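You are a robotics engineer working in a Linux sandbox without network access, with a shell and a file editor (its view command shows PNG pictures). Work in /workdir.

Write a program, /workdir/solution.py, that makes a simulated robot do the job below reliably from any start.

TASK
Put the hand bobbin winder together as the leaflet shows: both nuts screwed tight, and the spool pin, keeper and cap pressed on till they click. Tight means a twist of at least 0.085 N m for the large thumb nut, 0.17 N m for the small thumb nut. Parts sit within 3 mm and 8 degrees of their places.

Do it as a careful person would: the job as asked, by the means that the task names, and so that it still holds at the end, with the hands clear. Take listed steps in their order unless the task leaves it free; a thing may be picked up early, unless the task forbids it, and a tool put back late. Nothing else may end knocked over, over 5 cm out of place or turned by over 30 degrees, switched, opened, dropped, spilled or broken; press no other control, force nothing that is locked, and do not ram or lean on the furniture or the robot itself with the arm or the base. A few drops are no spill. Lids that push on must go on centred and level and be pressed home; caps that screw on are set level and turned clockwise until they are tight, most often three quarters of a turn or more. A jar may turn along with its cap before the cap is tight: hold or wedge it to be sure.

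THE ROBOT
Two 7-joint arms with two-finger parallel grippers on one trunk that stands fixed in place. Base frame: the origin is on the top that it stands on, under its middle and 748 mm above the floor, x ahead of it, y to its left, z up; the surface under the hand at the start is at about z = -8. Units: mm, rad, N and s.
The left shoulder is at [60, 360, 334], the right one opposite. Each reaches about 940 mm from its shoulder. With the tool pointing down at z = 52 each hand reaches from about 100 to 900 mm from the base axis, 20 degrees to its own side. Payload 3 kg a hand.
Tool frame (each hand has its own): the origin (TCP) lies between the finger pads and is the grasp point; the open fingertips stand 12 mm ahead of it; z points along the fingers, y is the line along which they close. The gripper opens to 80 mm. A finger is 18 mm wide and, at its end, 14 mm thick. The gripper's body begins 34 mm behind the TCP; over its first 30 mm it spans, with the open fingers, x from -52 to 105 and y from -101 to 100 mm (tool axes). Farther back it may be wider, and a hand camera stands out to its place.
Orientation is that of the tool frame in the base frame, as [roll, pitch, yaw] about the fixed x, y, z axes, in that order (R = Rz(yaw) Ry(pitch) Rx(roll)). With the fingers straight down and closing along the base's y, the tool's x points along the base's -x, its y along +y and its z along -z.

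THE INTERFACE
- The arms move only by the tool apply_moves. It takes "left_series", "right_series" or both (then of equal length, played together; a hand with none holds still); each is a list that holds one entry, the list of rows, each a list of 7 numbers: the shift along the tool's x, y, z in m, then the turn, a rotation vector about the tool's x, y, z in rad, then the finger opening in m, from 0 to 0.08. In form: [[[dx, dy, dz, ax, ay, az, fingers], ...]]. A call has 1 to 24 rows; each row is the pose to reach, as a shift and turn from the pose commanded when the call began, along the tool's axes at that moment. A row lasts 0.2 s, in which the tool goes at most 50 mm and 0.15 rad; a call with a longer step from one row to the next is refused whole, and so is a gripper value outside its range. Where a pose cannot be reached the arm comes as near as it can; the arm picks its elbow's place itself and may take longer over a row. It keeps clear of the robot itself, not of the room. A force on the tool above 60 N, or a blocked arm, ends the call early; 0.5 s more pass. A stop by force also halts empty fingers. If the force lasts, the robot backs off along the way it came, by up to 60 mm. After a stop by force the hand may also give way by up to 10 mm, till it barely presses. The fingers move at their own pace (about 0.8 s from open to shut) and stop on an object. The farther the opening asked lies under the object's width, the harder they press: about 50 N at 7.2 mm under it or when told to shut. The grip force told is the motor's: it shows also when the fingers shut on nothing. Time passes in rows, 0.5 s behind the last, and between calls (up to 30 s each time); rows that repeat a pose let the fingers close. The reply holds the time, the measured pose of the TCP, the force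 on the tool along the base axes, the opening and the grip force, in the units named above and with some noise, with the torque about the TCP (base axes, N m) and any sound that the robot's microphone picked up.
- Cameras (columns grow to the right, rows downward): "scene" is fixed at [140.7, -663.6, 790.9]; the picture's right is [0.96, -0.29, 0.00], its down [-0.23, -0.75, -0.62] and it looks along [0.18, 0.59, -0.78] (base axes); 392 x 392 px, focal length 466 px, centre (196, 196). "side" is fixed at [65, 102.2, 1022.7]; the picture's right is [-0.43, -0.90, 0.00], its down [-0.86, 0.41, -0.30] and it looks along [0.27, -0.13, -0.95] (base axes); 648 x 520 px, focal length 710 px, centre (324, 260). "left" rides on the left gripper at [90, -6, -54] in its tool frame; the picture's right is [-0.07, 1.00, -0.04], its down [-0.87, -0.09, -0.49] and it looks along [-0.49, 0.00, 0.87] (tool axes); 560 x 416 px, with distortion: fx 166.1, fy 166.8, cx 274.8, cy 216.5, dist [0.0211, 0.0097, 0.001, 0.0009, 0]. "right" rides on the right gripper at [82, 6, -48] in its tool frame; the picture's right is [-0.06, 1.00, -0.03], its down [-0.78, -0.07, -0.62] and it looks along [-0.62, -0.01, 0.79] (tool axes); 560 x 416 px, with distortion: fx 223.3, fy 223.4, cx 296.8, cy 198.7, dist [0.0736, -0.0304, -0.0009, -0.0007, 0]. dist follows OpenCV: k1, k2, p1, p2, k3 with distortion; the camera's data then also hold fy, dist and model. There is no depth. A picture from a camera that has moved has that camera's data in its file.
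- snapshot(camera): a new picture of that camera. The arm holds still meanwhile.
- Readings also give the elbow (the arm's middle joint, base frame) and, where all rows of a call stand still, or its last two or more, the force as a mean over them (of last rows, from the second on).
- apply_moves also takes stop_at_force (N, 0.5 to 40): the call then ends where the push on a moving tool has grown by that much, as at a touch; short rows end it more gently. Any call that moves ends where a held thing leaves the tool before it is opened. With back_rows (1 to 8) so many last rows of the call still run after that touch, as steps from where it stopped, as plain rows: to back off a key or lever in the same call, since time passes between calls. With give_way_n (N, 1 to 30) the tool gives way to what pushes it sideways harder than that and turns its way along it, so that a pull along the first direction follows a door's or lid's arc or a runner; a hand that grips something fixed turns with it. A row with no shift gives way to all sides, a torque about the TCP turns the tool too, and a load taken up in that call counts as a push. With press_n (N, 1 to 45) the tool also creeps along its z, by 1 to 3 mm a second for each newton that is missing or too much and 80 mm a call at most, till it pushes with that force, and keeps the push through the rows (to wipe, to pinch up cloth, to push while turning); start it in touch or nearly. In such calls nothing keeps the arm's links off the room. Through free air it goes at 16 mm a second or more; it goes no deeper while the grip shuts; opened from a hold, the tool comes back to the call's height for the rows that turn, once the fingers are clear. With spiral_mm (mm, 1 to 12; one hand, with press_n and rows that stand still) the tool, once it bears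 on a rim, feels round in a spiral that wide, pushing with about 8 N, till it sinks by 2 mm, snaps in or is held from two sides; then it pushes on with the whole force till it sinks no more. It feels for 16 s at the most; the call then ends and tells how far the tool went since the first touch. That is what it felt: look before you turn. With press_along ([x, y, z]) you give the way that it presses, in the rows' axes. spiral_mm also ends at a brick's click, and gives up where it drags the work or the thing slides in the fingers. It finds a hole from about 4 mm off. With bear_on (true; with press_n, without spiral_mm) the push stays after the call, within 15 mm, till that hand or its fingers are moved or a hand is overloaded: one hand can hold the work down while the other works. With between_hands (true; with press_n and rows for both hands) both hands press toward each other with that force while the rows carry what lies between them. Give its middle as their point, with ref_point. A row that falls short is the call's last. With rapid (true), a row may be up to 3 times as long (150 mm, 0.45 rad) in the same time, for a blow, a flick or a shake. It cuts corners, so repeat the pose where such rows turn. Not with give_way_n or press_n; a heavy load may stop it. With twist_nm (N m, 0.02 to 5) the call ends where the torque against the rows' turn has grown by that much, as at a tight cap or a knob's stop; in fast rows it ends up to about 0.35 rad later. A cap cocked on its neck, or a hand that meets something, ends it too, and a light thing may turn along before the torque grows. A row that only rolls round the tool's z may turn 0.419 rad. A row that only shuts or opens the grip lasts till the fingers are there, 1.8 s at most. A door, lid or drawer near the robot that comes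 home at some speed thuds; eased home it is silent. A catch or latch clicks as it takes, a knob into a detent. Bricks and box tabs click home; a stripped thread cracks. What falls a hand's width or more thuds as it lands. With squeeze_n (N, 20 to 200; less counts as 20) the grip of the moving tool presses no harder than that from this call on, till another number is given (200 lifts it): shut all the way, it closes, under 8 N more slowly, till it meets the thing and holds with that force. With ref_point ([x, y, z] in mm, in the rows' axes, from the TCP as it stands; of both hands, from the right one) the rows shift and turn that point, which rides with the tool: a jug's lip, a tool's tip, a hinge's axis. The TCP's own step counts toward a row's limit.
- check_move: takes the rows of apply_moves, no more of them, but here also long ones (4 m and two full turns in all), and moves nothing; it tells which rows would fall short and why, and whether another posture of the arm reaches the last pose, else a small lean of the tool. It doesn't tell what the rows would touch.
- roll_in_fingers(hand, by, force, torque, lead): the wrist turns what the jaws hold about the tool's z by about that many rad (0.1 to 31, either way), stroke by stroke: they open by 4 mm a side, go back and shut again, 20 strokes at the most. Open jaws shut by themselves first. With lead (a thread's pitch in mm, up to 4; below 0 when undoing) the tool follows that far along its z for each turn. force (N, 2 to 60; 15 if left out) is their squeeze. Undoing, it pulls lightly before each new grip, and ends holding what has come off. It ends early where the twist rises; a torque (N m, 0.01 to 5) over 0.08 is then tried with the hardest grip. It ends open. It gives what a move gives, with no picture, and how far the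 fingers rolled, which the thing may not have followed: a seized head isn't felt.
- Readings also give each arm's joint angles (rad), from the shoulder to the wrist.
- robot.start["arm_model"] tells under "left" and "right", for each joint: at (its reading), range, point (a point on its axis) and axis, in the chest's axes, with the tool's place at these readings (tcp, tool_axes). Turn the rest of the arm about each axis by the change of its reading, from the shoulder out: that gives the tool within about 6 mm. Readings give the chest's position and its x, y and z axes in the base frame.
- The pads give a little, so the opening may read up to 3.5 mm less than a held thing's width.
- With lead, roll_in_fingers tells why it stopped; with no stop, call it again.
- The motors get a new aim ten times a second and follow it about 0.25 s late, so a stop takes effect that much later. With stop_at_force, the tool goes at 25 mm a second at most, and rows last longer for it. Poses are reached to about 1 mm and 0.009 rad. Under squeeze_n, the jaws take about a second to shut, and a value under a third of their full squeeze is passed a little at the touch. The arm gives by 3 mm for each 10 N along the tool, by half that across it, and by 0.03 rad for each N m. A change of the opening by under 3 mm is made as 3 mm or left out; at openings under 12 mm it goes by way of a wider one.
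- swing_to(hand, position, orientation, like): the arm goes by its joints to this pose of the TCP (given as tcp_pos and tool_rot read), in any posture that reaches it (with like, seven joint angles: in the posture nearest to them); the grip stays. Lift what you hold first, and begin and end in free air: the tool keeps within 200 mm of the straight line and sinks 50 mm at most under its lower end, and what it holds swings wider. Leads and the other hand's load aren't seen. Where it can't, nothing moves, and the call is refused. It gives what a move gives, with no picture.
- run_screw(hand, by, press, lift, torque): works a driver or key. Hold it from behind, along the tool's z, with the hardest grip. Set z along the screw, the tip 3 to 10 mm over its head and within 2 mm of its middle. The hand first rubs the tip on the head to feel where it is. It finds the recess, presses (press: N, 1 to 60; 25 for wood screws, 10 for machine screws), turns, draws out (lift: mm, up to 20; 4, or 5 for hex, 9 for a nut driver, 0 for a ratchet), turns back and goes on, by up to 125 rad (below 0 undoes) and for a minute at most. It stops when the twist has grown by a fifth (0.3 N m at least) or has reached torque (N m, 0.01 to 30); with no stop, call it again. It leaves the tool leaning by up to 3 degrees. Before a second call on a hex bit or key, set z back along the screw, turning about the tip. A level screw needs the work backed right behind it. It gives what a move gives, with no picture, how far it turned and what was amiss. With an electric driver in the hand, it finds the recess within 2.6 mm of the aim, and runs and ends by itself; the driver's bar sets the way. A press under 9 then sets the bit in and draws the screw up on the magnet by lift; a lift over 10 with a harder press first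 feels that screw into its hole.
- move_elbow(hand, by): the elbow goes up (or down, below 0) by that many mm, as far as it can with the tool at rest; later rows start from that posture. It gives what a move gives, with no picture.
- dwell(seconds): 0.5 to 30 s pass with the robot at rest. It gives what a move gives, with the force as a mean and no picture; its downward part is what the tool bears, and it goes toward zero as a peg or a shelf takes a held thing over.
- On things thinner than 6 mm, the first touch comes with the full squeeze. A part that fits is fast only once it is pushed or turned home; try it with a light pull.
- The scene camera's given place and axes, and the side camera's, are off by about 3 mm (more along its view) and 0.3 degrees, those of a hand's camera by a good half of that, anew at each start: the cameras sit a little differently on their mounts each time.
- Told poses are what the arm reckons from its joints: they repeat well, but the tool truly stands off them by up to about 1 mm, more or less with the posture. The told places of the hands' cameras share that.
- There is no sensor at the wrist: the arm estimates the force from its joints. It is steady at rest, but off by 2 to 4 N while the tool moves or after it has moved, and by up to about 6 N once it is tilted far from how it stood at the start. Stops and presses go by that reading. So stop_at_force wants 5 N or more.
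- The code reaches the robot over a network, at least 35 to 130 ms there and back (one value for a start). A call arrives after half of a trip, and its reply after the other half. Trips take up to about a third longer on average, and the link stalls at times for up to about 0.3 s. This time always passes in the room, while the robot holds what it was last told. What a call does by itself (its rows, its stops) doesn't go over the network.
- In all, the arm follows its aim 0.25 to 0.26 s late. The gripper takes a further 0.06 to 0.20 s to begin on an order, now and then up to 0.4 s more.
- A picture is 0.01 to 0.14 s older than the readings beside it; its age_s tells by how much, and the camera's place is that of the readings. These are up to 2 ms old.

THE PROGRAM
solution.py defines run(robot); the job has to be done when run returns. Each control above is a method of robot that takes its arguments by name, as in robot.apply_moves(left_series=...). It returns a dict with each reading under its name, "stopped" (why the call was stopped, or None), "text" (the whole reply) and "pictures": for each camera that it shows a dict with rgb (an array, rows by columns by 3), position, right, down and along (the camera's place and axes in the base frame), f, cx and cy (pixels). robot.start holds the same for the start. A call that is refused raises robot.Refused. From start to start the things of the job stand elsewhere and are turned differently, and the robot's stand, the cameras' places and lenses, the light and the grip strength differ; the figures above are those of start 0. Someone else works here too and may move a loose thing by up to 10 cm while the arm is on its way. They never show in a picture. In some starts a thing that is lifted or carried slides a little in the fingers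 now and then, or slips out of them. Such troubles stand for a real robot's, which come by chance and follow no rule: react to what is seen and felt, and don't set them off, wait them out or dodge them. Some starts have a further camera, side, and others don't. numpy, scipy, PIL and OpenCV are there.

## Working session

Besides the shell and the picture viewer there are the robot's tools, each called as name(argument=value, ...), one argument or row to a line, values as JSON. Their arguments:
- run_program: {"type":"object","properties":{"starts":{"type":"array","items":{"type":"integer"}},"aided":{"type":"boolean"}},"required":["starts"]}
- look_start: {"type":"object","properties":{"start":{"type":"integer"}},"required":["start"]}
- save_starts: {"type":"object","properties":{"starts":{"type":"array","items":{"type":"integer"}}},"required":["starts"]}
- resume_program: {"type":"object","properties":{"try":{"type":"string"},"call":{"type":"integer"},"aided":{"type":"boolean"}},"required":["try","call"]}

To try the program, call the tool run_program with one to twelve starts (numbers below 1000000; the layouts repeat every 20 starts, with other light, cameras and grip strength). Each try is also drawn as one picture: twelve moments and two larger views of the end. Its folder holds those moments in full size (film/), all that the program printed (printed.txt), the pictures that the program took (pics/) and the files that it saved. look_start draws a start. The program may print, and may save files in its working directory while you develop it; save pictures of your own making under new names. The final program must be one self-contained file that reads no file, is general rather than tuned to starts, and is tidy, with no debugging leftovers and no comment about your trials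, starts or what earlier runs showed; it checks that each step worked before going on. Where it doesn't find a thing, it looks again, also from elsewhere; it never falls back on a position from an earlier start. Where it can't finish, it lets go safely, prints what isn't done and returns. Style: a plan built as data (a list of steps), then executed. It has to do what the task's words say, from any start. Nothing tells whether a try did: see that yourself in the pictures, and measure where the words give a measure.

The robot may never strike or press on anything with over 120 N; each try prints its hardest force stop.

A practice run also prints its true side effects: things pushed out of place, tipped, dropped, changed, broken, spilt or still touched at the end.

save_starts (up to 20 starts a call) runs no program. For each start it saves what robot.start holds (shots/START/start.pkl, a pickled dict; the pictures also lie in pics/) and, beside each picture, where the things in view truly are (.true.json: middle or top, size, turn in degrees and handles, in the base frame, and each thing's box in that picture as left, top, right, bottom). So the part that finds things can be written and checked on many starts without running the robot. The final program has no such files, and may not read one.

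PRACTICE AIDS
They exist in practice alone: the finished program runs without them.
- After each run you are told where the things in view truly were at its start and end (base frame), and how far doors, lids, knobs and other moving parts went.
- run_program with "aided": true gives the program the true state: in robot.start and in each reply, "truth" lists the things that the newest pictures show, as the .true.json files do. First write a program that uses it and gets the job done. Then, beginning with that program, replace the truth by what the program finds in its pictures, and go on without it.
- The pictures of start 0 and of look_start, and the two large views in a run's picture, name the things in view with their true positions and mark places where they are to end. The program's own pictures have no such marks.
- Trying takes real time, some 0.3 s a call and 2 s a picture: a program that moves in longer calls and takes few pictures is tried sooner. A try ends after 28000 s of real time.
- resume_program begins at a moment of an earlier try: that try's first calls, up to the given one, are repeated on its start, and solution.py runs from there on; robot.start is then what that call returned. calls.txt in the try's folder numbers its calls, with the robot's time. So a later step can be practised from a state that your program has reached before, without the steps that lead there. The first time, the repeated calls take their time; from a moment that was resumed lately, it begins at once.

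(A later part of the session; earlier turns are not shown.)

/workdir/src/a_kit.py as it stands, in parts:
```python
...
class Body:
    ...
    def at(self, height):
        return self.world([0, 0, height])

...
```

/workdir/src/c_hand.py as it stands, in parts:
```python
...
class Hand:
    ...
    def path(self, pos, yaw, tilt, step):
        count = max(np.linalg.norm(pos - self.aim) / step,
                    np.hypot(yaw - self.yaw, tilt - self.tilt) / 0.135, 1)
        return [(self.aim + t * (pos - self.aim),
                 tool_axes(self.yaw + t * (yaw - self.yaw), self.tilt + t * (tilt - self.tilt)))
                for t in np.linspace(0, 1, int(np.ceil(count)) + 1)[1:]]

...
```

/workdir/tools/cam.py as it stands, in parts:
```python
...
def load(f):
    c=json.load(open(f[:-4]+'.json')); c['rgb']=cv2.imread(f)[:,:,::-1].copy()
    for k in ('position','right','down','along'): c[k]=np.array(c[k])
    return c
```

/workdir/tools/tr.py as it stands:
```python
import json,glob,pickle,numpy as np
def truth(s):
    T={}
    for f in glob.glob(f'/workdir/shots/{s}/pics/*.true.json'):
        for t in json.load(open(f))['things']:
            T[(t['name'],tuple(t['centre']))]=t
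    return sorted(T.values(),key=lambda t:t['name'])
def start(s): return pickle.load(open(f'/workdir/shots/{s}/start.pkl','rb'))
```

```bash
cd /workdir; head -n -18 runs/007*/printed.txt | grep -v -E "^(lifted|off|   settle)"
```

```text
cal left [330.94 -35.3    1.33] 0.9284030568263727 0.8725513815879822 [-0.49 -2.41  2.5   0.24 -0.04 -0.12]
cal right [330.73 -34.9    1.51] 0.9230432104899412 0.818664014339447 [ 0.16 -0.48 -0.66 -0.16  0.42 -0.17]
crank wheel [ 407.37 -228.12    1.12] 0.7960601449012756
gripped [ 407.2 -228.3   28.2] aim [ 0.32 -0.01 -0.4 ] F [ 0.8  0.4 -0.3] w 23.5 50.1 Mz 0.16 
inhand [0.46 0.06 0.01] 0.666322648525238
target axle [ 0.05 -0.36  0.17] 0.5830784440040588
down 72 [ 0.1  -0.43 72.08] [329.4 -82.2  95.3] aim [ 0.33  0.19 -0.2 ] F [-0.5  0.2 -2.4] w 23.5 50.7 Mz 0.23 
down 40 [ 0.1  -0.21 40.45] [329.4 -82.   66.1] aim [ 0.33 -0.01 -0.54] F [ 0.2 -0.5 -1.2] w 23.5 49.7 Mz 0.08 
down 36 [ 0.21 -0.21 36.33] [329.5 -82.   62.3] aim [ 0.23 -0.01 -0.43] F [ 0.4 -0.6 -1.4] w 23.5 50.3 Mz 0.1 
down 30 [-0.12 -0.21 35.36] [329.2 -82.   61.4] aim [0. 0. 0.] F [ 0.5 -0.7 -2.3] w 23.5 49.8 Mz 0.08 stopped in row 3 (right hand): the force on the tool changed by as much as was asked; the 
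SEAT crank wheel [50.05  4.44 34.36] [ -0.32   0.05 100.  ] 0.7643391489982605
large thumb nut [ 297. -402.    1.] 0.0
large thumb nut [ 297. -402.    1.] 0.0
large thumb nut [ 297. -402.    1.] 0.0
large thumb nut [ 297. -402.    1.] 0.0
large thumb nut [ 297. -402.    1.] 0.0
large thumb nut [ 297. -402.    1.] 0.0
large thumb nut [ 297. -402.    1.] 0.0
large thumb nut [ 297. -402.    1.] 0.0
large thumb nut [ 297. -402.    1.] 0.0
large thumb nut [ 297. -402.    1.] 0.0
large thumb nut [ 297. -402.    1.] 0.0
large thumb nut [ 297. -402.    1.] 0.0
large thumb nut [ 297. -402.    1.] 0.0
large thumb nut [ 297. -402.    1.] 0.0
large thumb nut [ 297. -402.    1.] 0.0
large thumb nut [ 297. -402.    1.] 0.0
large thumb nut [ 297. -402.    1.] 0.0
large thumb nut [ 297. -402.    1.] 0.0
large thumb nut [ 297. -402.    1.] 0.0
large thumb nut [ 297. -402.    1.] 0.0
large thumb nut [ 297. -402.    1.] 0.0
large thumb nut [ 297. -402.    1.] 0.0
large thumb nut [ 297. -402.    1.] 0.0
large thumb nut [ 297. -402.    1.] 0.0
large thumb nut [ 297. -402.    1.] 0.0
large thumb nut [ 297. -402.    1.] 0.0
large thumb nut [ 297. -402.    1.] 0.0
large thumb nut [ 297. -402.    1.] 0.0
large thumb nut [ 297. -402.    1.] 0.0
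large thumb nut [ 297. -402.    1.] 0.0
large thumb nut [ 297. -402.    1.] 0.0
large thumb nut [ 297. -402.    1.] 0.0
large thumb nut [ 297. -402.    1.] 0.0
large thumb nut [ 297. -402.    1.] 0.0
large thumb nut [ 297. -402.    1.] 0.0
large thumb nut [ 297. -402.    1.] 0.0
large thumb nut [ 297. -402.    1.] 0.0
large thumb nut [ 297. -402.    1.] 0.0
large thumb nut [ 297. -402.    1.] 0.0
large thumb nut [ 297. -402.    1.] 0.0
large thumb nut [ 297. -402.    1.] 0.0
large thumb nut [ 297. -402.    1.] 0.0
large thumb nut [ 297. -402.    1.] 0.0
large thumb nut [ 297. -402.    1.] 0.0
large thumb nut [ 297. -402.    1.] 0.0
large thumb nut [ 297. -402.    1.] 0.0
large thumb nut [ 297. -402.    1.] 0.0
large thumb nut [ 297. -402.    1.] 0.0
large thumb nut [ 297. -402.    1.] 0.0
large thumb nut [ 297. -402.    1.] 0.0
large thumb nut [ 297. -402.    1.] 0.0
large thumb nut [ 297. -402.    1.] 0.0
large thumb nut [ 297. -402.    1.] 0.0
large thumb nut [ 297. -402.    1.] 0.0
large thumb nut [ 297. -402.    1.] 0.0
large thumb nut [ 297. -402.    1.] 0.0
large thumb nut [ 297. -402.    1.] 0.0
large thumb nut [ 297. -402.    1.] 0.0
large thumb nut [ 297. -402.    1.] 0.0
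large thumb nut [ 297. -402.    1.] 0.0
large thumb nut [ 297. -402.    1.] 0.0
large thumb nut [ 297. -402.    1.] 0.0
large thumb nut [ 297. -402.    1.] 0.0
large thumb nut [ 297. -402.    1.] 0.0
large thumb nut [ 297. -402.    1.] 0.0
large thumb nut [ 297. -402.    1.] 0.0
large thumb nut [ 297. -402.    1.] 0.0
large thumb nut [ 297. -402.    1.] 0.0
large thumb nut [ 297. -402.    1.] 0.0
large thumb nut [ 297. -402.    1.] 0.0
large thumb nut [ 297. -402.    1.] 0.0
large thumb nut [ 297. -402.    1.] 0.0
large thumb nut [ 297. -402.    1.] 0.0
large thumb nut [ 297. -402.    1.] 0.0
large thumb nut [ 297. -402.    1.] 0.0
large thumb nut [ 297. -402.    1.] 0.0
large thumb nut [ 297. -402.    1.] 0.0
large thumb nut [ 297. -402.    1.] 0.0
large thumb nut [ 297. -402.    1.] 0.0
large thumb nut [ 297. -402.    1.] 0.0
large thumb nut [ 297. -402.    1.] 0.0
large thumb nut [ 297. -402.    1.] 0.0
large thumb nut [ 297. -402.    1.] 0.0
large thumb nut [ 297. -402.    1.] 0.0
large thumb nut [ 297. -402.    1.] 0.0
large thumb nut [ 297. -402.    1.] 0.0
large thumb nut [ 297. -402.    1.] 0.0
large thumb nut [ 297. -402.    1.] 0.0
large thumb nut [ 297. -402.    1.] 0.0
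large thumb nut [ 297. -402.    1.] 0.0
large thumb nut [ 297. -402.    1.] 0.0
large thumb nut [ 297. -402.    1.] 0.0
large thumb nut [ 297. -402.    1.] 0.0
large thumb nut [ 297. -402.    1.] 0.0
large thumb nut [ 297. -402.    1.] 0.0
large thumb nut [ 297. -402.    1.] 0.0
large thumb nut [ 297. -402.    1.] 0.0
large thumb nut [ 297. -402.    1.] 0.0
large thumb nut [ 297. -402.    1.] 0.0
large thumb nut [ 297. -402.    1.] 0.0
large thumb nut [ 297. -402.    1.] 0.0
large thumb nut [ 297. -402.    1.] 0.0
large thumb nut [ 297. -402.    1.] 0.0
large thumb nut [ 297. -402.    1.] 0.0
large thumb nut [ 297. -402.    1.] 0.0
large thumb nut [ 297. -402.    1.] 0.0
large thumb nut [ 297. -402.    1.] 0.0
large thumb nut [ 297. -402.    1.] 0.0
large thumb nut [ 297. -402.    1.] 0.0
large thumb nut [ 297. -402.    1.] 0.0
large thumb nut [ 297. -402.    1.] 0.0
large thumb nut [ 297. -402.    1.] 0.0
large thumb nut [ 297. -402.    1.] 0.0
large thumb nut [ 297. -402.    1.] 0.0
large thumb nut [ 297. -402.    1.] 0.0
large thumb nut [ 297. -402.    1.] 0.0
large thumb nut [ 297. -402.    1.] 0.0
large thumb nut [ 297. -402.    1.] 0.0
large thumb nut [ 297. -402.    1.] 0.0
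large thumb nut [ 297. -402.    1.] 0.0
large thumb nut [ 297. -402.    1.] 0.0
large thumb nut [ 297. -402.    1.] 0.0
large thumb nut [ 297. -402.    1.] 0.0
large thumb nut [ 297. -402.    1.] 0.0
large thumb nut [ 297. -402.    1.] 0.0
large thumb nut [ 297. -402.    1.] 0.0
large thumb nut [ 297. -402.    1.] 0.0
large thumb nut [ 297. -402.    1.] 0.0
large thumb nut [ 297. -402.    1.] 0.0
large thumb nut [ 297. -402.    1.] 0.0
large thumb nut [ 297. -402.    1.] 0.0
large thumb nut [ 297. -402.    1.] 0.0
large thumb nut [ 297. -402.    1.] 0.0
large thumb nut [ 297. -402.    1.] 0.0
large thumb nut [ 297. -402.    1.] 0.0
large thumb nut [ 297. -402.    1.] 0.0
large thumb nut [ 297. -402.    1.] 0.0
large thumb nut [ 297. -402.    1.] 0.0
large thumb nut [ 297. -402.    1.] 0.0
large thumb nut [ 297. -402.    1.] 0.0
large thumb nut [ 297. -402.    1.] 0.0
large thumb nut [ 297. -402.    1.] 0.0
large thumb nut [ 297. -402.    1.] 0.0
large thumb nut [ 297. -402.    1.] 0.0
large thumb nut [ 297. -402.    1.] 0.0
large thumb nut [ 297. -402.    1.] 0.0
large thumb nut [ 297. -402.    1.] 0.0
large thumb nut [ 297. -402.    1.] 0.0
large thumb nut [ 297. -402.    1.] 0.0
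large thumb nut [ 297. -402.    1.] 0.0
large thumb nut [ 297. -402.    1.] 0.0
large thumb nut [ 297. -402.    1.] 0.0
large thumb nut [ 297. -402.    1.] 0.0
large thumb nut [ 297. -402.    1.] 0.0
large thumb nut [ 297. -402.    1.] 0.0
large thumb nut [ 297. -402.    1.] 0.0
large thumb nut [ 297. -402.    1.] 0.0
large thumb nut [ 297. -402.    1.] 0.0
large thumb nut [ 297. -402.    1.] 0.0
large thumb nut [ 297. -402.    1.] 0.0
large thumb nut [ 297. -402.    1.] 0.0
large thumb nut [ 297. -402.    1.] 0.0
large thumb nut [ 297. -402.    1.] 0.0
large thumb nut [ 297. -402.    1.] 0.0
large thumb nut [ 297. -402.    1.] 0.0
large thumb nut [ 297. -402.    1.] 0.0
large thumb nut [ 297. -402.    1.] 0.0
large thumb nut [ 297. -402.    1.] 0.0
large thumb nut [ 297. -402.    1.] 0.0
large thumb nut [ 297. -402.    1.] 0.0
large thumb nut [ 297. -402.    1.] 0.0
large thumb nut [ 297. -402.    1.] 0.0
large thumb nut [ 297. -402.    1.] 0.0
large thumb nut [ 297. -402.    1.] 0.0
large thumb nut [ 297. -402.    1.] 0.0
large thumb nut [ 297. -402.    1.] 0.0
large thumb nut [ 297. -402.    1.] 0.0
large thumb nut [ 297. -402.    1.] 0.0
large thumb nut [ 297. -402.    1.] 0.0
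large thumb nut [ 297. -402.    1.] 0.0
large thumb nut [ 297. -402.    1.] 0.0
large thumb nut [ 297. -402.    1.] 0.0
large thumb nut [ 297. -402.    1.] 0.0
large thumb nut [ 297. -402.    1.] 0.0
large thumb nut [ 297. -402.    1.] 0.0
large thumb nut [ 297. -402.    1.] 0.0
large thumb nut [ 297. -402.    1.] 0.0
large thumb nut [ 297. -402.    1.] 0.0
large thumb nut [ 297. -402.    1.] 0.0
large thumb nut [ 297. -402.    1.] 0.0
large thumb nut [ 297. -402.    1.] 0.0
large thumb nut [ 297. -402.    1.] 0.0
large thumb nut [ 297. -402.    1.] 0.0
large thumb nut [ 297. -402.    1.] 0.0
large thumb nut [ 297. -402.    1.] 0.0
large thumb nut [ 297. -402.    1.] 0.0
large thumb nut [ 297. -402.    1.] 0.0
large thumb nut [ 297. -402.    1.] 0.0
large thumb nut [ 297. -402.    1.] 0.0
large thumb nut [ 297. -402.    1.] 0.0
large thumb nut [ 297. -402.    1.] 0.0
large thumb nut [ 297. -402.    1.] 0.0
large thumb nut [ 297. -402.    1.] 0.0
large thumb nut [ 297. -402.    1.] 0.0
large thumb nut [ 297. -402.    1.] 0.0
large thumb nut [ 297. -402.    1.] 0.0
large thumb nut [ 297. -402.    1.] 0.0
large thumb nut [ 297. -402.    1.] 0.0
large thumb nut [ 297. -402.    1.] 0.0
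large thumb nut [ 297. -402.    1.] 0.0
large thumb nut [ 297. -402.    1.] 0.0
large thumb nut [ 297. -402.    1.] 0.0
large thumb nut [ 297. -402.    1.] 0.0
large thumb nut [ 297. -402.    1.] 0.0
large thumb nut [ 297. -402.    1.] 0.0
large thumb nut [ 297. -402.    1.] 0.0
large thumb nut [ 297. -402.    1.] 0.0
large thumb nut [ 297. -402.    1.] 0.0
large thumb nut [ 297. -402.    1.] 0.0
large thumb nut [ 297. -402.    1.] 0.0
large thumb nut [ 297. -402.    1.] 0.0
large thumb nut [ 297. -402.    1.] 0.0
large thumb nut [ 297. -402.    1.] 0.0
large thumb nut [ 297. -402.    1.] 0.0
large thumb nut [ 297. -402.    1.] 0.0
large thumb nut [ 297. -402.    1.] 0.0
large thumb nut [ 297. -402.    1.] 0.0
large thumb nut [ 297. -402.    1.] 0.0
large thumb nut [ 297. -402.    1.] 0.0
large thumb nut [ 297. -402.    1.] 0.0
large thumb nut [ 297. -402.    1.] 0.0
large thumb nut [ 297. -402.    1.] 0.0
large thumb nut [ 297. -402.    1.] 0.0
large thumb nut [ 297. -402.    1.] 0.0
large thumb nut [ 297. -402.    1.] 0.0
large thumb nut [ 297. -402.    1.] 0.0
large thumb nut [ 297. -402.    1.] 0.0
large thumb nut [ 297. -402.    1.] 0.0
large thumb nut [ 297. -402.    1.] 0.0
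large thumb nut [ 297. -402.    1.] 0.0
large thumb nut [ 297. -402.    1.] 0.0
large thumb nut [ 297. -402.    1.] 0.0
large thumb nut [ 297. -402.    1.] 0.0
large thumb nut [ 297. -402.    1.] 0.0
large thumb nut [ 297. -402.    1.] 0.0
large thumb nut [ 297. -402.    1.] 0.0
large thumb nut [ 297. -402.    1.] 0.0
large thumb nut [ 297. -402.    1.] 0.0
large thumb nut [ 297. -402.    1.] 0.0
large thumb nut [ 297. -402.    1.] 0.0
large thumb nut [ 297. -402.    1.] 0.0
large thumb nut [ 297. -402.    1.] 0.0
large thumb nut [ 297. -402.    1.] 0.0
large thumb nut [ 297. -402.    1.] 0.0
large thumb nut [ 297. -402.    1.] 0.0
large thumb nut [ 297. -402.    1.] 0.0
large thumb nut [ 297. -402.    1.] 0.0
large thumb nut [ 297. -402.    1.] 0.0
large thumb nut [ 297. -402.    1.] 0.0
large thumb nut [ 297. -402.    1.] 0.0
large thumb nut [ 297. -402.    1.] 0.0
large thumb nut [ 297. -402.    1.] 0.0
large thumb nut [ 297. -402.    1.] 0.0
large thumb nut [ 297. -402.    1.] 0.0
large thumb nut [ 297. -402.    1.] 0.0
large thumb nut [ 297. -402.    1.] 0.0
large thumb nut [ 297. -402.    1.] 0.0
large thumb nut [ 297. -402.    1.] 0.0
large thumb nut [ 297. -402.    1.] 0.0
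large thumb nut [ 297. -402.    1.] 0.0
large thumb nut [ 297. -402.    1.] 0.0
large thumb nut [ 297. -402.    1.] 0.0
large thumb nut [ 297. -402.    1.] 0.0
large thumb nut [ 297. -402.    1.] 0.0
large thumb nut [ 297. -402.    1.] 0.0
large thumb nut [ 297. -402.    1.] 0.0
large thumb nut [ 297. -402.    1.] 0.0
large thumb nut [ 297. -402.    1.] 0.0
large thumb nut [ 297. -402.    1.] 0.0
large thumb nut [ 297. -402.    1.] 0.0
large thumb nut [ 297. -402.    1.] 0.0
large thumb nut [ 297. -402.    1.] 0.0
large thumb nut [ 297. -402.    1.] 0.0
large thumb nut [ 297. -402.    1.] 0.0
large thumb nut [ 297. -402.    1.] 0.0
large thumb nut [ 297. -402.    1.] 0.0
large thumb nut [ 297. -402.    1.] 0.0
large thumb nut [ 297. -402.    1.] 0.0
large thumb nut [ 297. -402.    1.] 0.0
large thumb nut [ 297. -402.    1.] 0.0
large thumb nut [ 297. -402.    1.] 0.0
large thumb nut [ 297. -402.    1.] 0.0
large thumb nut [ 297. -402.    1.] 0.0
large thumb nut [ 297. -402.    1.] 0.0
large thumb nut [ 297. -402.    1.] 0.0
large thumb nut [ 297. -402.    1.] 0.0
large thumb nut [ 297. -402.    1.] 0.0
large thumb nut [ 297. -402.    1.] 0.0
large thumb nut [ 297. -402.    1.] 0.0
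large thumb nut [ 297. -402.    1.] 0.0
large thumb nut [ 297. -402.    1.] 0.0
large thumb nut [ 297. -402.    1.] 0.0
large thumb nut [ 297. -402.    1.] 0.0
large thumb nut [ 297. -402.    1.] 0.0
large thumb nut [ 297. -402.    1.] 0.0
large thumb nut [ 297. -402.    1.] 0.0
large thumb nut [ 297. -402.    1.] 0.0
large thumb nut [ 297. -402.    1.] 0.0
large thumb nut [ 297. -402.    1.] 0.0
large thumb nut [ 297. -402.    1.] 0.0
large thumb nut [ 297. -402.    1.] 0.0
large thumb nut [ 297. -402.    1.] 0.0
large thumb nut [ 297. -402.    1.] 0.0
large thumb nut [ 297. -402.    1.] 0.0
large thumb nut [ 297. -402.    1.] 0.0
large thumb nut [ 297. -402.    1.] 0.0
large thumb nut [ 297. -402.    1.] 0.0
large thumb nut [ 297. -402.    1.] 0.0
large thumb nut [ 297. -402.    1.] 0.0
large thumb nut [ 297. -402.    1.] 0.0
large thumb nut [ 297. -402.    1.] 0.0
large thumb nut [ 297. -402.    1.] 0.0
large thumb nut [ 297. -402.    1.] 0.0
large thumb nut [ 297. -402.    1.] 0.0
large thumb nut [ 297. -402.    1.] 0.0
large thumb nut [ 297. -402.    1.] 0.0
large thumb nut [ 297. -402.    1.] 0.0
large thumb nut [ 297. -402.    1.] 0.0
large thumb nut [ 297. -402.    1.] 0.0
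large thumb nut [ 297. -402.    1.] 0.0
large thumb nut [ 297. -402.    1.] 0.0
large thumb nut [ 297. -402.    1.] 0.0
large thumb nut [ 297. -402.    1.] 0.0
large thumb nut [ 297. -402.    1.] 0.0
large thumb nut [ 297. -402.    1.] 0.0
large thumb nut [ 297. -402.    1.] 0.0
large thumb nut [ 297. -402.    1.] 0.0
large thumb nut [ 297. -402.    1.] 0.0
large thumb nut [ 297. -402.    1.] 0.0
large thumb nut [ 297. -402.    1.] 0.0
large thumb nut [ 297. -402.    1.] 0.0
large thumb nut [ 297. -402.    1.] 0.0
large thumb nut [ 297. -402.    1.] 0.0
large thumb nut [ 297. -402.    1.] 0.0
large thumb nut [ 297. -402.    1.] 0.0
large thumb nut [ 297. -402.    1.] 0.0
large thumb nut [ 297. -402.    1.] 0.0
large thumb nut [ 297. -402.    1.] 0.0
large thumb nut [ 297. -402.    1.] 0.0
large thumb nut [ 297. -402.    1.] 0.0
large thumb nut [ 297. -402.    1.] 0.0
large thumb nut [ 297. -402.    1.] 0.0
large thumb nut [ 297. -402.    1.] 0.0
large thumb nut [ 297. -402.    1.] 0.0
large thumb nut [ 297. -402.    1.] 0.0
large thumb nut [ 297. -402.    1.] 0.0
large thumb nut [ 297. -402.    1.] 0.0
large thumb nut [ 297. -402.    1.] 0.0
large thumb nut [ 297. -402.    1.] 0.0
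large thumb nut [ 297. -402.    1.] 0.0
large thumb nut [ 297. -402.    1.] 0.0
large thumb nut [ 297. -402.    1.] 0.0
large thumb nut [ 297. -402.    1.] 0.0
large thumb nut [ 297. -402.    1.] 0.0
large thumb nut [ 297. -402.    1.] 0.0
large thumb nut [ 297. -402.    1.] 0.0
large thumb nut [ 297. -402.    1.] 0.0
large thumb nut [ 297. -402.    1.] 0.0
large thumb nut [ 297. -402.    1.] 0.0
large thumb nut [ 297. -402.    1.] 0.0
large thumb nut [ 297. -402.    1.] 0.0
large thumb nut [ 297. -402.    1.] 0.0
large thumb nut [ 297. -402.    1.] 0.0
large thumb nut [ 297. -402.    1.] 0.0
large thumb nut [ 297. -402.    1.] 0.0
large thumb nut [ 297. -402.    1.] 0.0
large thumb nut [ 297. -402.    1.] 0.0
large thumb nut [ 297. -402.    1.] 0.0
large thumb nut [ 297. -402.    1.] 0.0
large thumb nut [ 297. -402.    1.] 0.0
large thumb nut [ 297. -402.    1.] 0.0
large thumb nut [ 297. -402.    1.] 0.0
large thumb nut [ 297. -402.    1.] 0.0
large thumb nut [ 297. -402.    1.] 0.0
large thumb nut [ 297. -402.    1.] 0.0
large thumb nut [ 297. -402.    1.] 0.0
large thumb nut [ 297. -402.    1.] 0.0
large thumb nut [ 297. -402.    1.] 0.0
large thumb nut [ 297. -402.    1.] 0.0
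large thumb nut [ 297. -402.    1.] 0.0
large thumb nut [ 297. -402.    1.] 0.0
large thumb nut [ 297. -402.    1.] 0.0
large thumb nut [ 297. -402.    1.] 0.0
large thumb nut [ 297. -402.    1.] 0.0
large thumb nut [ 297. -402.    1.] 0.0
large thumb nut [ 297. -402.    1.] 0.0
large thumb nut [ 297. -402.    1.] 0.0
large thumb nut [ 297. -402.    1.] 0.0
large thumb nut [ 297. -402.    1.] 0.0
large thumb nut [ 297. -402.    1.] 0.0
large thumb nut [ 297. -402.    1.] 0.0
large thumb nut [ 297. -402.    1.] 0.0
large thumb nut [ 297. -402.    1.] 0.0
large thumb nut [ 297. -402.    1.] 0.0
large thumb nut [ 297. -402.    1.] 0.0
large thumb nut [ 297. -402.    1.] 0.0
large thumb nut [ 297. -402.    1.] 0.0
large thumb nut [ 297. -402.    1.] 0.0
large thumb nut [ 297. -402.    1.] 0.0
large thumb nut [ 297. -402.    1.] 0.0
large thumb nut [ 297. -402.    1.] 0.0
large thumb nut [ 297. -402.    1.] 0.0
large thumb nut [ 297. -402.    1.] 0.0
large thumb nut [ 297. -402.    1.] 0.0
large thumb nut [ 297. -402.    1.] 0.0
large thumb nut [ 297. -402.    1.] 0.0
large thumb nut [ 297. -402.    1.] 0.0
large thumb nut [ 297. -402.    1.] 0.0
large thumb nut [ 297. -402.    1.] 0.0
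large thumb nut [ 297. -402.    1.] 0.0
large thumb nut [ 297. -402.    1.] 0.0
large thumb nut [ 297. -402.    1.] 0.0
large thumb nut [ 297. -402.    1.] 0.0
large thumb nut [ 297. -402.    1.] 0.0
large thumb nut [ 297. -402.    1.] 0.0
large thumb nut [ 297. -402.    1.] 0.0
large thumb nut [ 297. -402.    1.] 0.0
large thumb nut [ 297. -402.    1.] 0.0
large thumb nut [ 297. -402.    1.] 0.0
large thumb nut [ 297. -402.    1.] 0.0
large thumb nut [ 297. -402.    1.] 0.0
large thumb nut [ 297. -402.    1.] 0.0
large thumb nut [ 297. -402.    1.] 0.0
large thumb nut [ 297. -402.    1.] 0.0
large thumb nut [ 297. -402.    1.] 0.0
large thumb nut [ 297. -402.    1.] 0.0
large thumb nut [ 297. -402.    1.] 0.0
large thumb nut [ 297. -402.    1.] 0.0
large thumb nut [ 297. -402.    1.] 0.0
large thumb nut [ 297. -402.    1.] 0.0
large thumb nut [ 297. -402.    1.] 0.0
large thumb nut [ 297. -402.    1.] 0.0
large thumb nut [ 297. -402.    1.] 0.0
large thumb nut [ 297. -402.    1.] 0.0
large thumb nut [ 297. -402.    1.] 0.0
large thumb nut [ 297. -402.    1.] 0.0
large thumb nut [ 297. -402.    1.] 0.0
large thumb nut [ 297. -402.    1.] 0.0
large thumb nut [ 297. -402.    1.] 0.0
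large thumb nut [ 297. -402.    1.] 0.0
large thumb nut [ 297. -402.    1.] 0.0
large thumb nut [ 297. -402.    1.] 0.0
large thumb nut [ 297. -402.    1.] 0.0
large thumb nut [ 297. -402.    1.] 0.0
large thumb nut [ 297. -402.    1.] 0.0
large thumb nut [ 297. -402.    1.] 0.0
large thumb nut [ 297. -402.    1.] 0.0
large thumb nut [ 297. -402.    1.] 0.0
large thumb nut [ 297. -402.    1.] 0.0
large thumb nut [ 297. -402.    1.] 0.0
large thumb nut [ 297. -402.    1.] 0.0
large thumb nut [ 297. -402.    1.] 0.0
large thumb nut [ 297. -402.    1.] 0.0
large thumb nut [ 297. -402.    1.] 0.0
large thumb nut [ 297. -402.    1.] 0.0
large thumb nut [ 297. -402.    1.] 0.0
large thumb nut [ 297. -402.    1.] 0.0
large thumb nut [ 297. -402.    1.] 0.0
large thumb nut [ 297. -402.    1.] 0.0
large thumb nut [ 297. -402.    1.] 0.0
large thumb nut [ 297. -402.    1.] 0.0
large thumb nut [ 297. -402.    1.] 0.0
large thumb nut [ 297. -402.    1.] 0.0
large thumb nut [ 297. -402.    1.] 0.0
large thumb nut [ 297. -402.    1.] 0.0
large thumb nut [ 297. -402.    1.] 0.0
large thumb nut [ 297. -402.    1.] 0.0
large thumb nut [ 297. -402.    1.] 0.0
large thumb nut [ 297. -402.    1.] 0.0
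large thumb nut [ 297. -402.    1.] 0.0
large thumb nut [ 297. -402.    1.] 0.0
large thumb nut [ 297. -402.    1.] 0.0
large thumb nut [ 297. -402.    1.] 0.0
large thumb nut [ 297. -402.    1.] 0.0
large thumb nut [ 297. -402.    1.] 0.0
large thumb nut [ 297. -402.    1.] 0.0
large thumb nut [ 297. -402.    1.] 0.0
large thumb nut [ 297. -402.    1.] 0.0
large thumb nut [ 297. -402.    1.] 0.0
large thumb nut [ 297. -402.    1.] 0.0
large thumb nut [ 297. -402.    1.] 0.0
large thumb nut [ 297. -402.    1.] 0.0
large thumb nut [ 297. -402.    1.] 0.0
large thumb nut [ 297. -402.    1.] 0.0
large thumb nut [ 297. -402.    1.] 0.0
large thumb nut [ 297. -402.    1.] 0.0
large thumb nut [ 297. -402.    1.] 0.0
large thumb nut [ 297. -402.    1.] 0.0
large thumb nut [ 297. -402.    1.] 0.0
large thumb nut [ 297. -402.    1.] 0.0
large thumb nut [ 297. -402.    1.] 0.0
large thumb nut [ 297. -402.    1.] 0.0
large thumb nut [ 297. -402.    1.] 0.0
large thumb nut [ 297. -402.    1.] 0.0
large thumb nut [ 297. -402.    1.] 0.0
large thumb nut [ 297. -402.    1.] 0.0
large thumb nut [ 297. -402.    1.] 0.0
large thumb nut [ 297. -402.    1.] 0.0
large thumb nut [ 297. -402.    1.] 0.0
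large thumb nut [ 297. -402.    1.] 0.0
large thumb nut [ 297. -402.    1.] 0.0
large thumb nut [ 297. -402.    1.] 0.0
large thumb nut [ 297. -402.    1.] 0.0
large thumb nut [ 297. -402.    1.] 0.0
large thumb nut [ 297. -402.    1.] 0.0
large thumb nut [ 297. -402.    1.] 0.0
large thumb nut [ 297. -402.    1.] 0.0
large thumb nut [ 297. -402.    1.] 0.0
large thumb nut [ 297. -402.    1.] 0.0
large thumb nut [ 297. -402.    1.] 0.0
large thumb nut [ 297. -402.    1.] 0.0
large thumb nut [ 297. -402.    1.] 0.0
large thumb nut [ 297. -402.    1.] 0.0
large thumb nut [ 297. -402.    1.] 0.0
large thumb nut [ 297. -402.    1.] 0.0
large thumb nut [ 297. -402.    1.] 0.0
large thumb nut [ 297. -402.    1.] 0.0
large thumb nut [ 297. -402.    1.] 0.0
large thumb nut [ 297. -402.    1.] 0.0
large thumb nut [ 297. -402.    1.] 0.0
large thumb nut [ 297. -402.    1.] 0.0
large thumb nut [ 297. -402.    1.] 0.0
large thumb nut [ 297. -402.    1.] 0.0
large thumb nut [ 297. -402.    1.] 0.0
large thumb nut [ 297. -402.    1.] 0.0
```

```bash
cd /workdir
sed -n 60,100p runs/007_start0/calls.txt | cut -c1-150 | tr '\n' ';'; python3 -c "
import json,glob
f=sorted(glob.glob('runs/007_start0/pics/*right.json'),key=lambda x:int(x.split('/')[-1].split('_')[0]))
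print(len(f))
for x in f[10:22]:
    c=json.load(open(x)); print(x[-16:],c['position'],c['along'])
"; du -sh runs/007_start0
```

```text
60 87.7 s apply_moves;61 89.4 s apply_moves;62 89.6 s snapshot;63 90.5 s apply_moves;64 90.6 s snapshot;65 91.7 s apply_moves;66 94.4 s apply_moves;67 95.2 s apply_moves;68 95.3 s snapshot;69 96.1 s apply_moves;70 96.2 s snapshot;71 97.6 s apply_moves;72 97.6 s snapshot;73 98.4 s apply_moves;74 99.4 s apply_moves;75 101.0 s apply_moves;76 101.0 s snapshot;77 102.4 s apply_moves;78 102.5 s snapshot;79 103.9 s apply_moves;80 103.9 s snapshot;81 104.7 s apply_moves;82 105.7 s apply_moves;83 107.3 s apply_moves;84 107.3 s snapshot;85 108.7 s apply_moves;86 108.8 s snapshot;87 110.3 s apply_moves;88 110.4 s snapshot;89 111.2 s apply_moves;90 112.2 s apply_moves;91 113.7 s apply_moves;92 113.8 s snapshot;93 115.2 s apply_moves;94 115.3 s snapshot;95 116.6 s apply_moves;96 116.7 s snapshot;97 117.5 s apply_moves;98 118.5 s apply_moves;99 120.1 s apply_moves;100 120.1 s snapshot;1674
s/061_right.json [320.0, -83.4, 195.4] [0.3909, 0.4805, -0.7851]
s/064_right.json [285.9, -126.8, 185.0] [0.3912, 0.4806, -0.7849]
s/076_right.json [273.0, -143.3, 159.4] [0.3972, 0.4789, -0.7829]
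s/078_right.json [304.7, -103.8, 169.5] [0.397, 0.4776, -0.7838]
s/083_right.json [291.6, -378.3, 215.5] [0.1152, 0.6098, -0.7841]
s/085_right.json [291.5, -378.3, 215.5] [0.1152, 0.6099, -0.7841]
s/088_right.json [291.1, -378.3, 335.7] [0.1159, 0.6103, -0.7837]
s/092_right.json [300.3, -324.4, 225.1] [0.115, 0.6098, -0.7841]
s/094_right.json [291.6, -378.6, 215.8] [0.1149, 0.6102, -0.784]
s/097_right.json [291.4, -378.9, 335.4] [0.1163, 0.6098, -0.784]
s/101_right.json [300.7, -323.9, 225.6] [0.1154, 0.61, -0.784]
s/103_right.json [291.7, -378.6, 215.1] [0.1154, 0.6099, -0.7841]
597M	runs/007_start0
```

View /workdir/runs/007_start0/film.png

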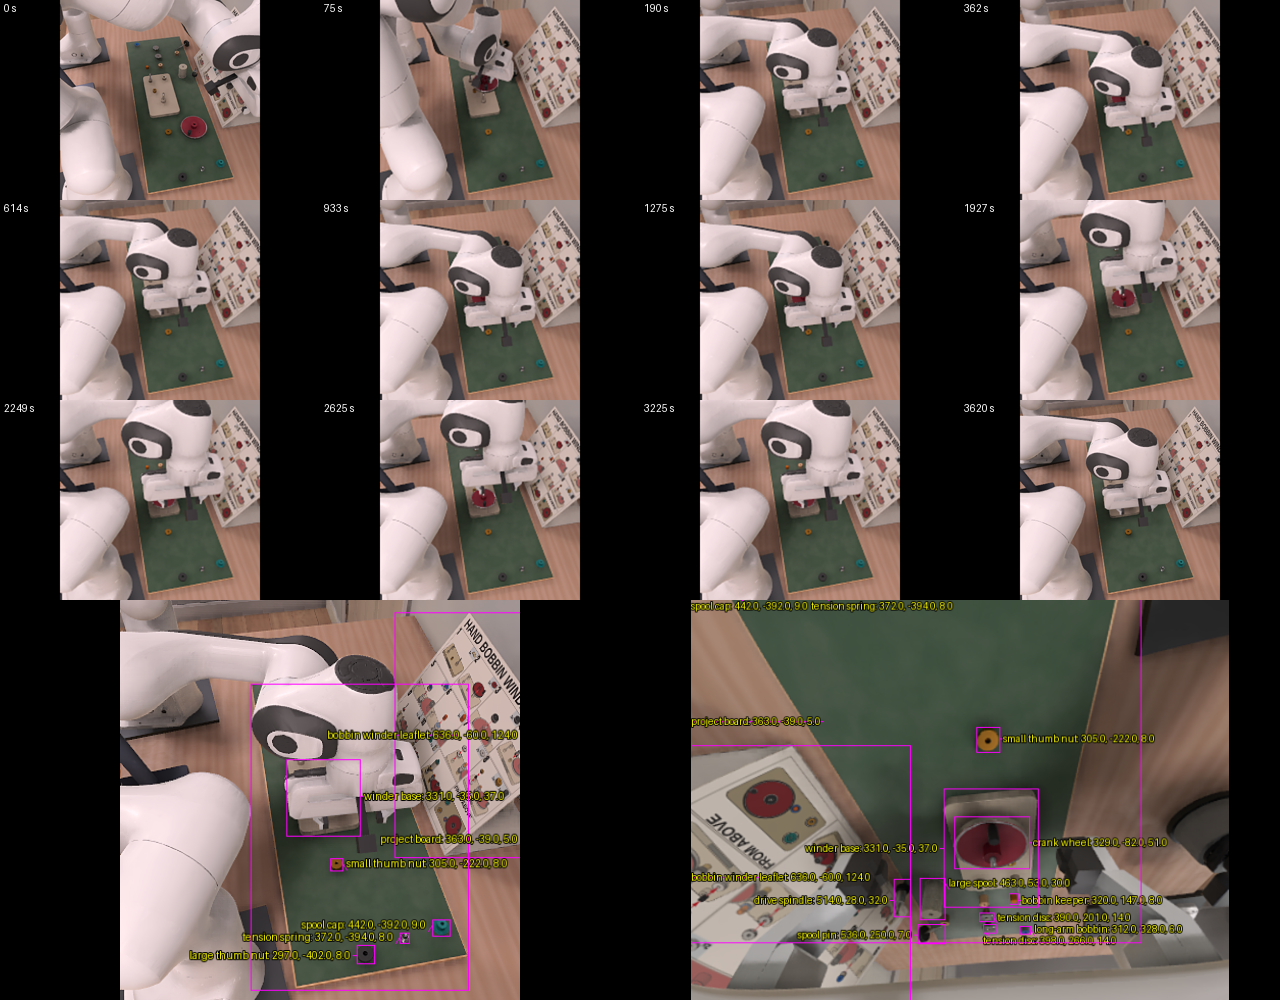

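```bash
cd /workdir; rm -rf runs/007_start0/pics runs/007_start0/log.pkl
cat > tools/ik0.py <<'E'
import sys; sys.path.insert(0,'/workdir/tools')
from tr import *
from scipy.spatial.transform import Rotation as Rot
from scipy.optimize import least_squares
np.set_printoptions(precision=2,suppress=True,linewidth=170)
M=start(0)['arm_model']['right']
P=np.array(M['point'])+[0,0,334]; A=np.array(M['axis']); at=np.array(M['at']); rg=np.array(M['range'])
def fk(q):
    Rs=Rot.from_rotvec(A*(q-at)[:,None]).as_matrix(); R=np.eye(3); t=np.zeros(3); pts=[]
    for i in range(7):
        pts.append(R@P[i]+t); t=t+R@(P[i]-Rs[i]@P[i]); R=R@Rs[i]
    return R@(np.array(M['tcp'])+[0,0,334])+t,R@np.array(M['tool_axes']).T,np.array(pts)
D=np.diag([-1.,1,-1])
for r in (190,215,240,270,300,350):
  for z in (15,130):
    q=at.copy(); out=[]
    for side in (0,40,80,120,160,200,240):
        def res(q):
            p,R,J=fk(q); return np.r_[p-[60+r,-360,z],200*Rot.from_matrix(R.T@D).as_rotvec(),J[3][1]+360+side]
        s=least_squares(res,q); q=s.x
        m=np.minimum(q-rg[:,0],rg[:,1]-q)[:6]
        out.append('%5.2f(j%d q7 %.1f)'%(m.min(),m.argmin()+1,q[6]))
    print(r,z,*out,q)
E
python3 tools/ik0.py
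```

```text
190 15 -0.19(j4 q7 0.0) -0.17(j4 q7 -0.4) -0.12(j4 q7 -0.7) -0.08(j4 q7 -0.9) -0.17(j6 q7 -1.0) -0.31(j6 q7 -1.1) -0.48(j6 q7 -1.2) [-1.13  1.1   1.08  3.03  1.13 -1.05 -1.24]
190 130 -0.35(j4 q7 -0.0) -0.34(j4 q7 0.2) -0.32(j4 q7 0.4) -0.30(j4 q7 0.5) -0.28(j4 q7 0.6) -0.26(j4 q7 0.6) -0.24(j4 q7 0.7) [ 0.57 -1.6  -1.56  3.27 -1.55  1.6   0.7 ]
215 15 -0.13(j4 q7 0.0) -0.09(j4 q7 -0.5) -0.03(j4 q7 -0.8) -0.01(j6 q7 -1.0) -0.14(j6 q7 -1.1) -0.28(j6 q7 -1.2) -0.46(j6 q7 -1.3) [-1.14  1.11  1.12  2.95  1.22 -1.04 -1.33]
215 130 -0.27(j4 q7 -0.0) -0.26(j4 q7 0.2) -0.24(j4 q7 0.4) -0.21(j4 q7 0.5) -0.19(j4 q7 0.6) -0.17(j4 q7 0.7) -0.16(j4 q7 0.7) [ 0.68 -1.17 -1.33  3.2  -1.36  1.15  0.74]
240 15 -0.07(j4 q7 0.0)  0.02(j4 q7 -0.8)  0.08(j4 q7 -1.0)  0.02(j6 q7 -1.2) -0.12(j6 q7 -1.3) -0.27(j6 q7 -1.3) -0.46(j6 q7 -1.4) [-1.13  1.13  1.15  2.87  1.28 -1.04 -1.42]
240 130 -0.19(j4 q7 -0.0) -0.18(j4 q7 0.2) -0.16(j4 q7 0.4) -0.13(j4 q7 0.5) -0.11(j4 q7 0.6) -0.09(j4 q7 0.7) -0.08(j4 q7 0.8) [ 0.8  -1.01 -1.31  3.12 -1.3   1.02  0.77]
270 15  0.00(j4 q7 0.0)  0.21(j4 q7 -1.3)  0.15(j6 q7 -1.3)  0.02(j6 q7 -1.4) -0.12(j6 q7 -1.4) -0.28(j6 q7 -1.5) -0.47(j6 q7 -1.5) [-1.12  1.17  1.17  2.76  1.35 -1.05 -1.52]
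270 130 -0.09(j4 q7 -0.0) -0.08(j4 q7 0.2) -0.06(j4 q7 0.4) -0.04(j4 q7 0.5) -0.02(j4 q7 0.6) -0.00(j4 q7 0.7)  0.02(j4 q7 0.8) [ 0.94 -0.91 -1.35  3.02 -1.26  0.94  0.79]
300 15  0.08(j4 q7 -0.0)  0.21(j4 q7 0.9)  0.25(j4 q7 1.1)  0.26(j4 q7 1.1)  0.26(j4 q7 1.1)  0.26(j4 q7 1.1)  0.25(j4 q7 1.1) [-1.49  0.75  1.04  2.78 -1.68  0.64  1.11]
300 130 -0.00(j4 q7 -0.0)  0.01(j4 q7 0.2)  0.03(j4 q7 0.4)  0.05(j4 q7 0.5)  0.07(j4 q7 0.7)  0.09(j4 q7 0.7)  0.11(j4 q7 0.8) [ 1.07 -0.85 -1.4   2.93 -1.23  0.91  0.81]
350 15  0.22(j4 q7 -0.0)  0.27(j4 q7 0.6)  0.33(j4 q7 0.8)  0.35(j4 q7 0.9)  0.37(j4 q7 1.0)  0.38(j4 q7 1.0)  0.38(j4 q7 1.0) [-1.4   0.8   1.04  2.66 -1.57  0.67  1.04]
350 130  0.15(j4 q7 -0.0)  0.16(j4 q7 0.2)  0.18(j4 q7 0.4)  0.20(j4 q7 0.5)  0.22(j4 q7 0.6)  0.24(j4 q7 0.7)  0.26(j4 q7 0.8) [ 1.28 -0.81 -1.51  2.78 -1.2   0.89  0.81]
```

```bash
cd /workdir; python3 -c "
import sys; sys.path.insert(0,'tools')
from tr import *
for s in range(20):
    T=[t for t in truth(s) if not any(k in t['name'] for k in ('leaflet','board'))]
    lf=[t for t in truth(s) if 'leaflet' in t['name']][0]
    o=[]
    for t in T:
        c=np.array(t['centre'][:2]); d=sorted([np.linalg.norm(c-[60,360]),np.linalg.norm(c-[60,-360])])
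        if d[0]<325: o.append('%s near %d/%d'%(t['name'],*d))
        if 'base' in t['name']: continue
        if 'pin' not in t['name'] and t['foot_top_z'][0]<lf['foot_top_z'][0]+4: o.append(t['name']+' ON TABLE')
        for u in T:
            if u is t or 'base' in u['name'] or 'pin' in u['name'] or 'pin' in t['name']: continue
            g=np.linalg.norm(c-u['centre'][:2])-t['size'][0]/2-u['size'][0]/2
            if g<22 and t['name']<u['name']: o.append('gap %s-%s %d'%(t['name'],u['name'],g))
        a=np.radians(lf['yaw']+90); e=c-lf['centre'][:2]; x=e@[np.cos(a),np.sin(a)]+96.5; y=e@[-np.sin(a),np.cos(a)]
        if x>-40 and abs(y)<260: o.append('%s leaflet %d,%d'%(t['name'],x,y))
    print(s,'; '.join(o))
"
```

```text
0 drive spindle leaflet -35,72; large thumb nut near 240/798; long-arm bobbin near 254/732; small thumb nut near 281/631; tension spring near 313/816
1 bobbin keeper ON TABLE; gap crank wheel-large thumb nut 19; long-arm bobbin near 236/706; spool cap near 290/726; spool pin near 293/874; tension disc near 255/702; tension disc near 245/762
2 bobbin keeper near 320/824; gap bobbin keeper-tension disc 19; large thumb nut near 318/749; spool pin near 241/793; tension disc near 314/783
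3 bobbin keeper ON TABLE; large spool leaflet -38,0; large thumb nut ON TABLE; large thumb nut leaflet -1,-258; long-arm bobbin near 233/757; small thumb nut near 293/578; spool cap near 282/777; tension disc near 293/671; tension disc near 275/733; tension spring near 275/593
4 long-arm bobbin near 257/676; gap small thumb nut-tension disc 17; spool cap leaflet -36,-244; spool pin near 267/746
5 large thumb nut near 296/834; tension spring near 301/746
6 bobbin keeper near 224/698; gap crank wheel-tension spring 15; drive spindle leaflet -39,65; small thumb nut leaflet -24,235; spool cap near 260/751; tension disc near 295/696
7 bobbin keeper near 228/787; large thumb nut near 285/643; spool cap near 292/855; spool pin near 289/754; tension spring near 314/576
8 bobbin keeper near 302/767; large thumb nut near 262/781; small thumb nut near 229/656; spool cap near 321/573; tension disc near 280/669; tension disc near 256/729; tension spring near 201/748
9 large spool leaflet -33,154; large thumb nut near 318/837; small thumb nut near 265/608; gap small thumb nut-tension disc 14; spool pin near 205/645; tension disc near 321/587; tension disc near 281/646
10 bobbin keeper near 284/675; long-arm bobbin near 273/650; tension disc near 318/691
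11 gap bobbin keeper-large thumb nut 21; gap long-arm bobbin-tension disc 18; small thumb nut near 314/559; spool cap near 249/744; tension disc near 312/739; tension spring near 319/803
12 large thumb nut near 291/713; long-arm bobbin near 258/809; gap long-arm bobbin-tension disc 17; spool pin leaflet -27,242; tension disc near 251/703; tension disc near 239/764; tension spring near 237/590
13 large thumb nut near 263/706; gap small thumb nut-spool cap 14; tension disc near 322/749; tension disc near 317/809
14 large thumb nut near 258/699; small thumb nut near 204/672; spool cap near 281/803; tension disc near 297/665; tension spring near 225/613
15 bobbin keeper near 287/725; large thumb nut near 178/767; long-arm bobbin near 193/704; small thumb nut ON TABLE; small thumb nut leaflet 1,242; tension disc near 310/688; tension spring near 238/784
16 large thumb nut near 290/622; long-arm bobbin near 243/671; small thumb nut near 253/740; tension disc near 295/694; tension disc near 277/754
17 bobbin keeper near 216/622; gap crank wheel-spool cap 18; drive spindle leaflet -34,60; small thumb nut near 189/676; spool cap near 294/617; spool pin near 297/856; tension disc near 320/724; tension disc near 319/787
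18 bobbin keeper ON TABLE; large thumb nut near 280/779; gap long-arm bobbin-tension disc 16; spool cap near 260/697; gap tension disc-tension spring 13
19 gap bobbin keeper-tension disc 21; long-arm bobbin near 290/679; small thumb nut near 254/700; spool cap near 274/856
```

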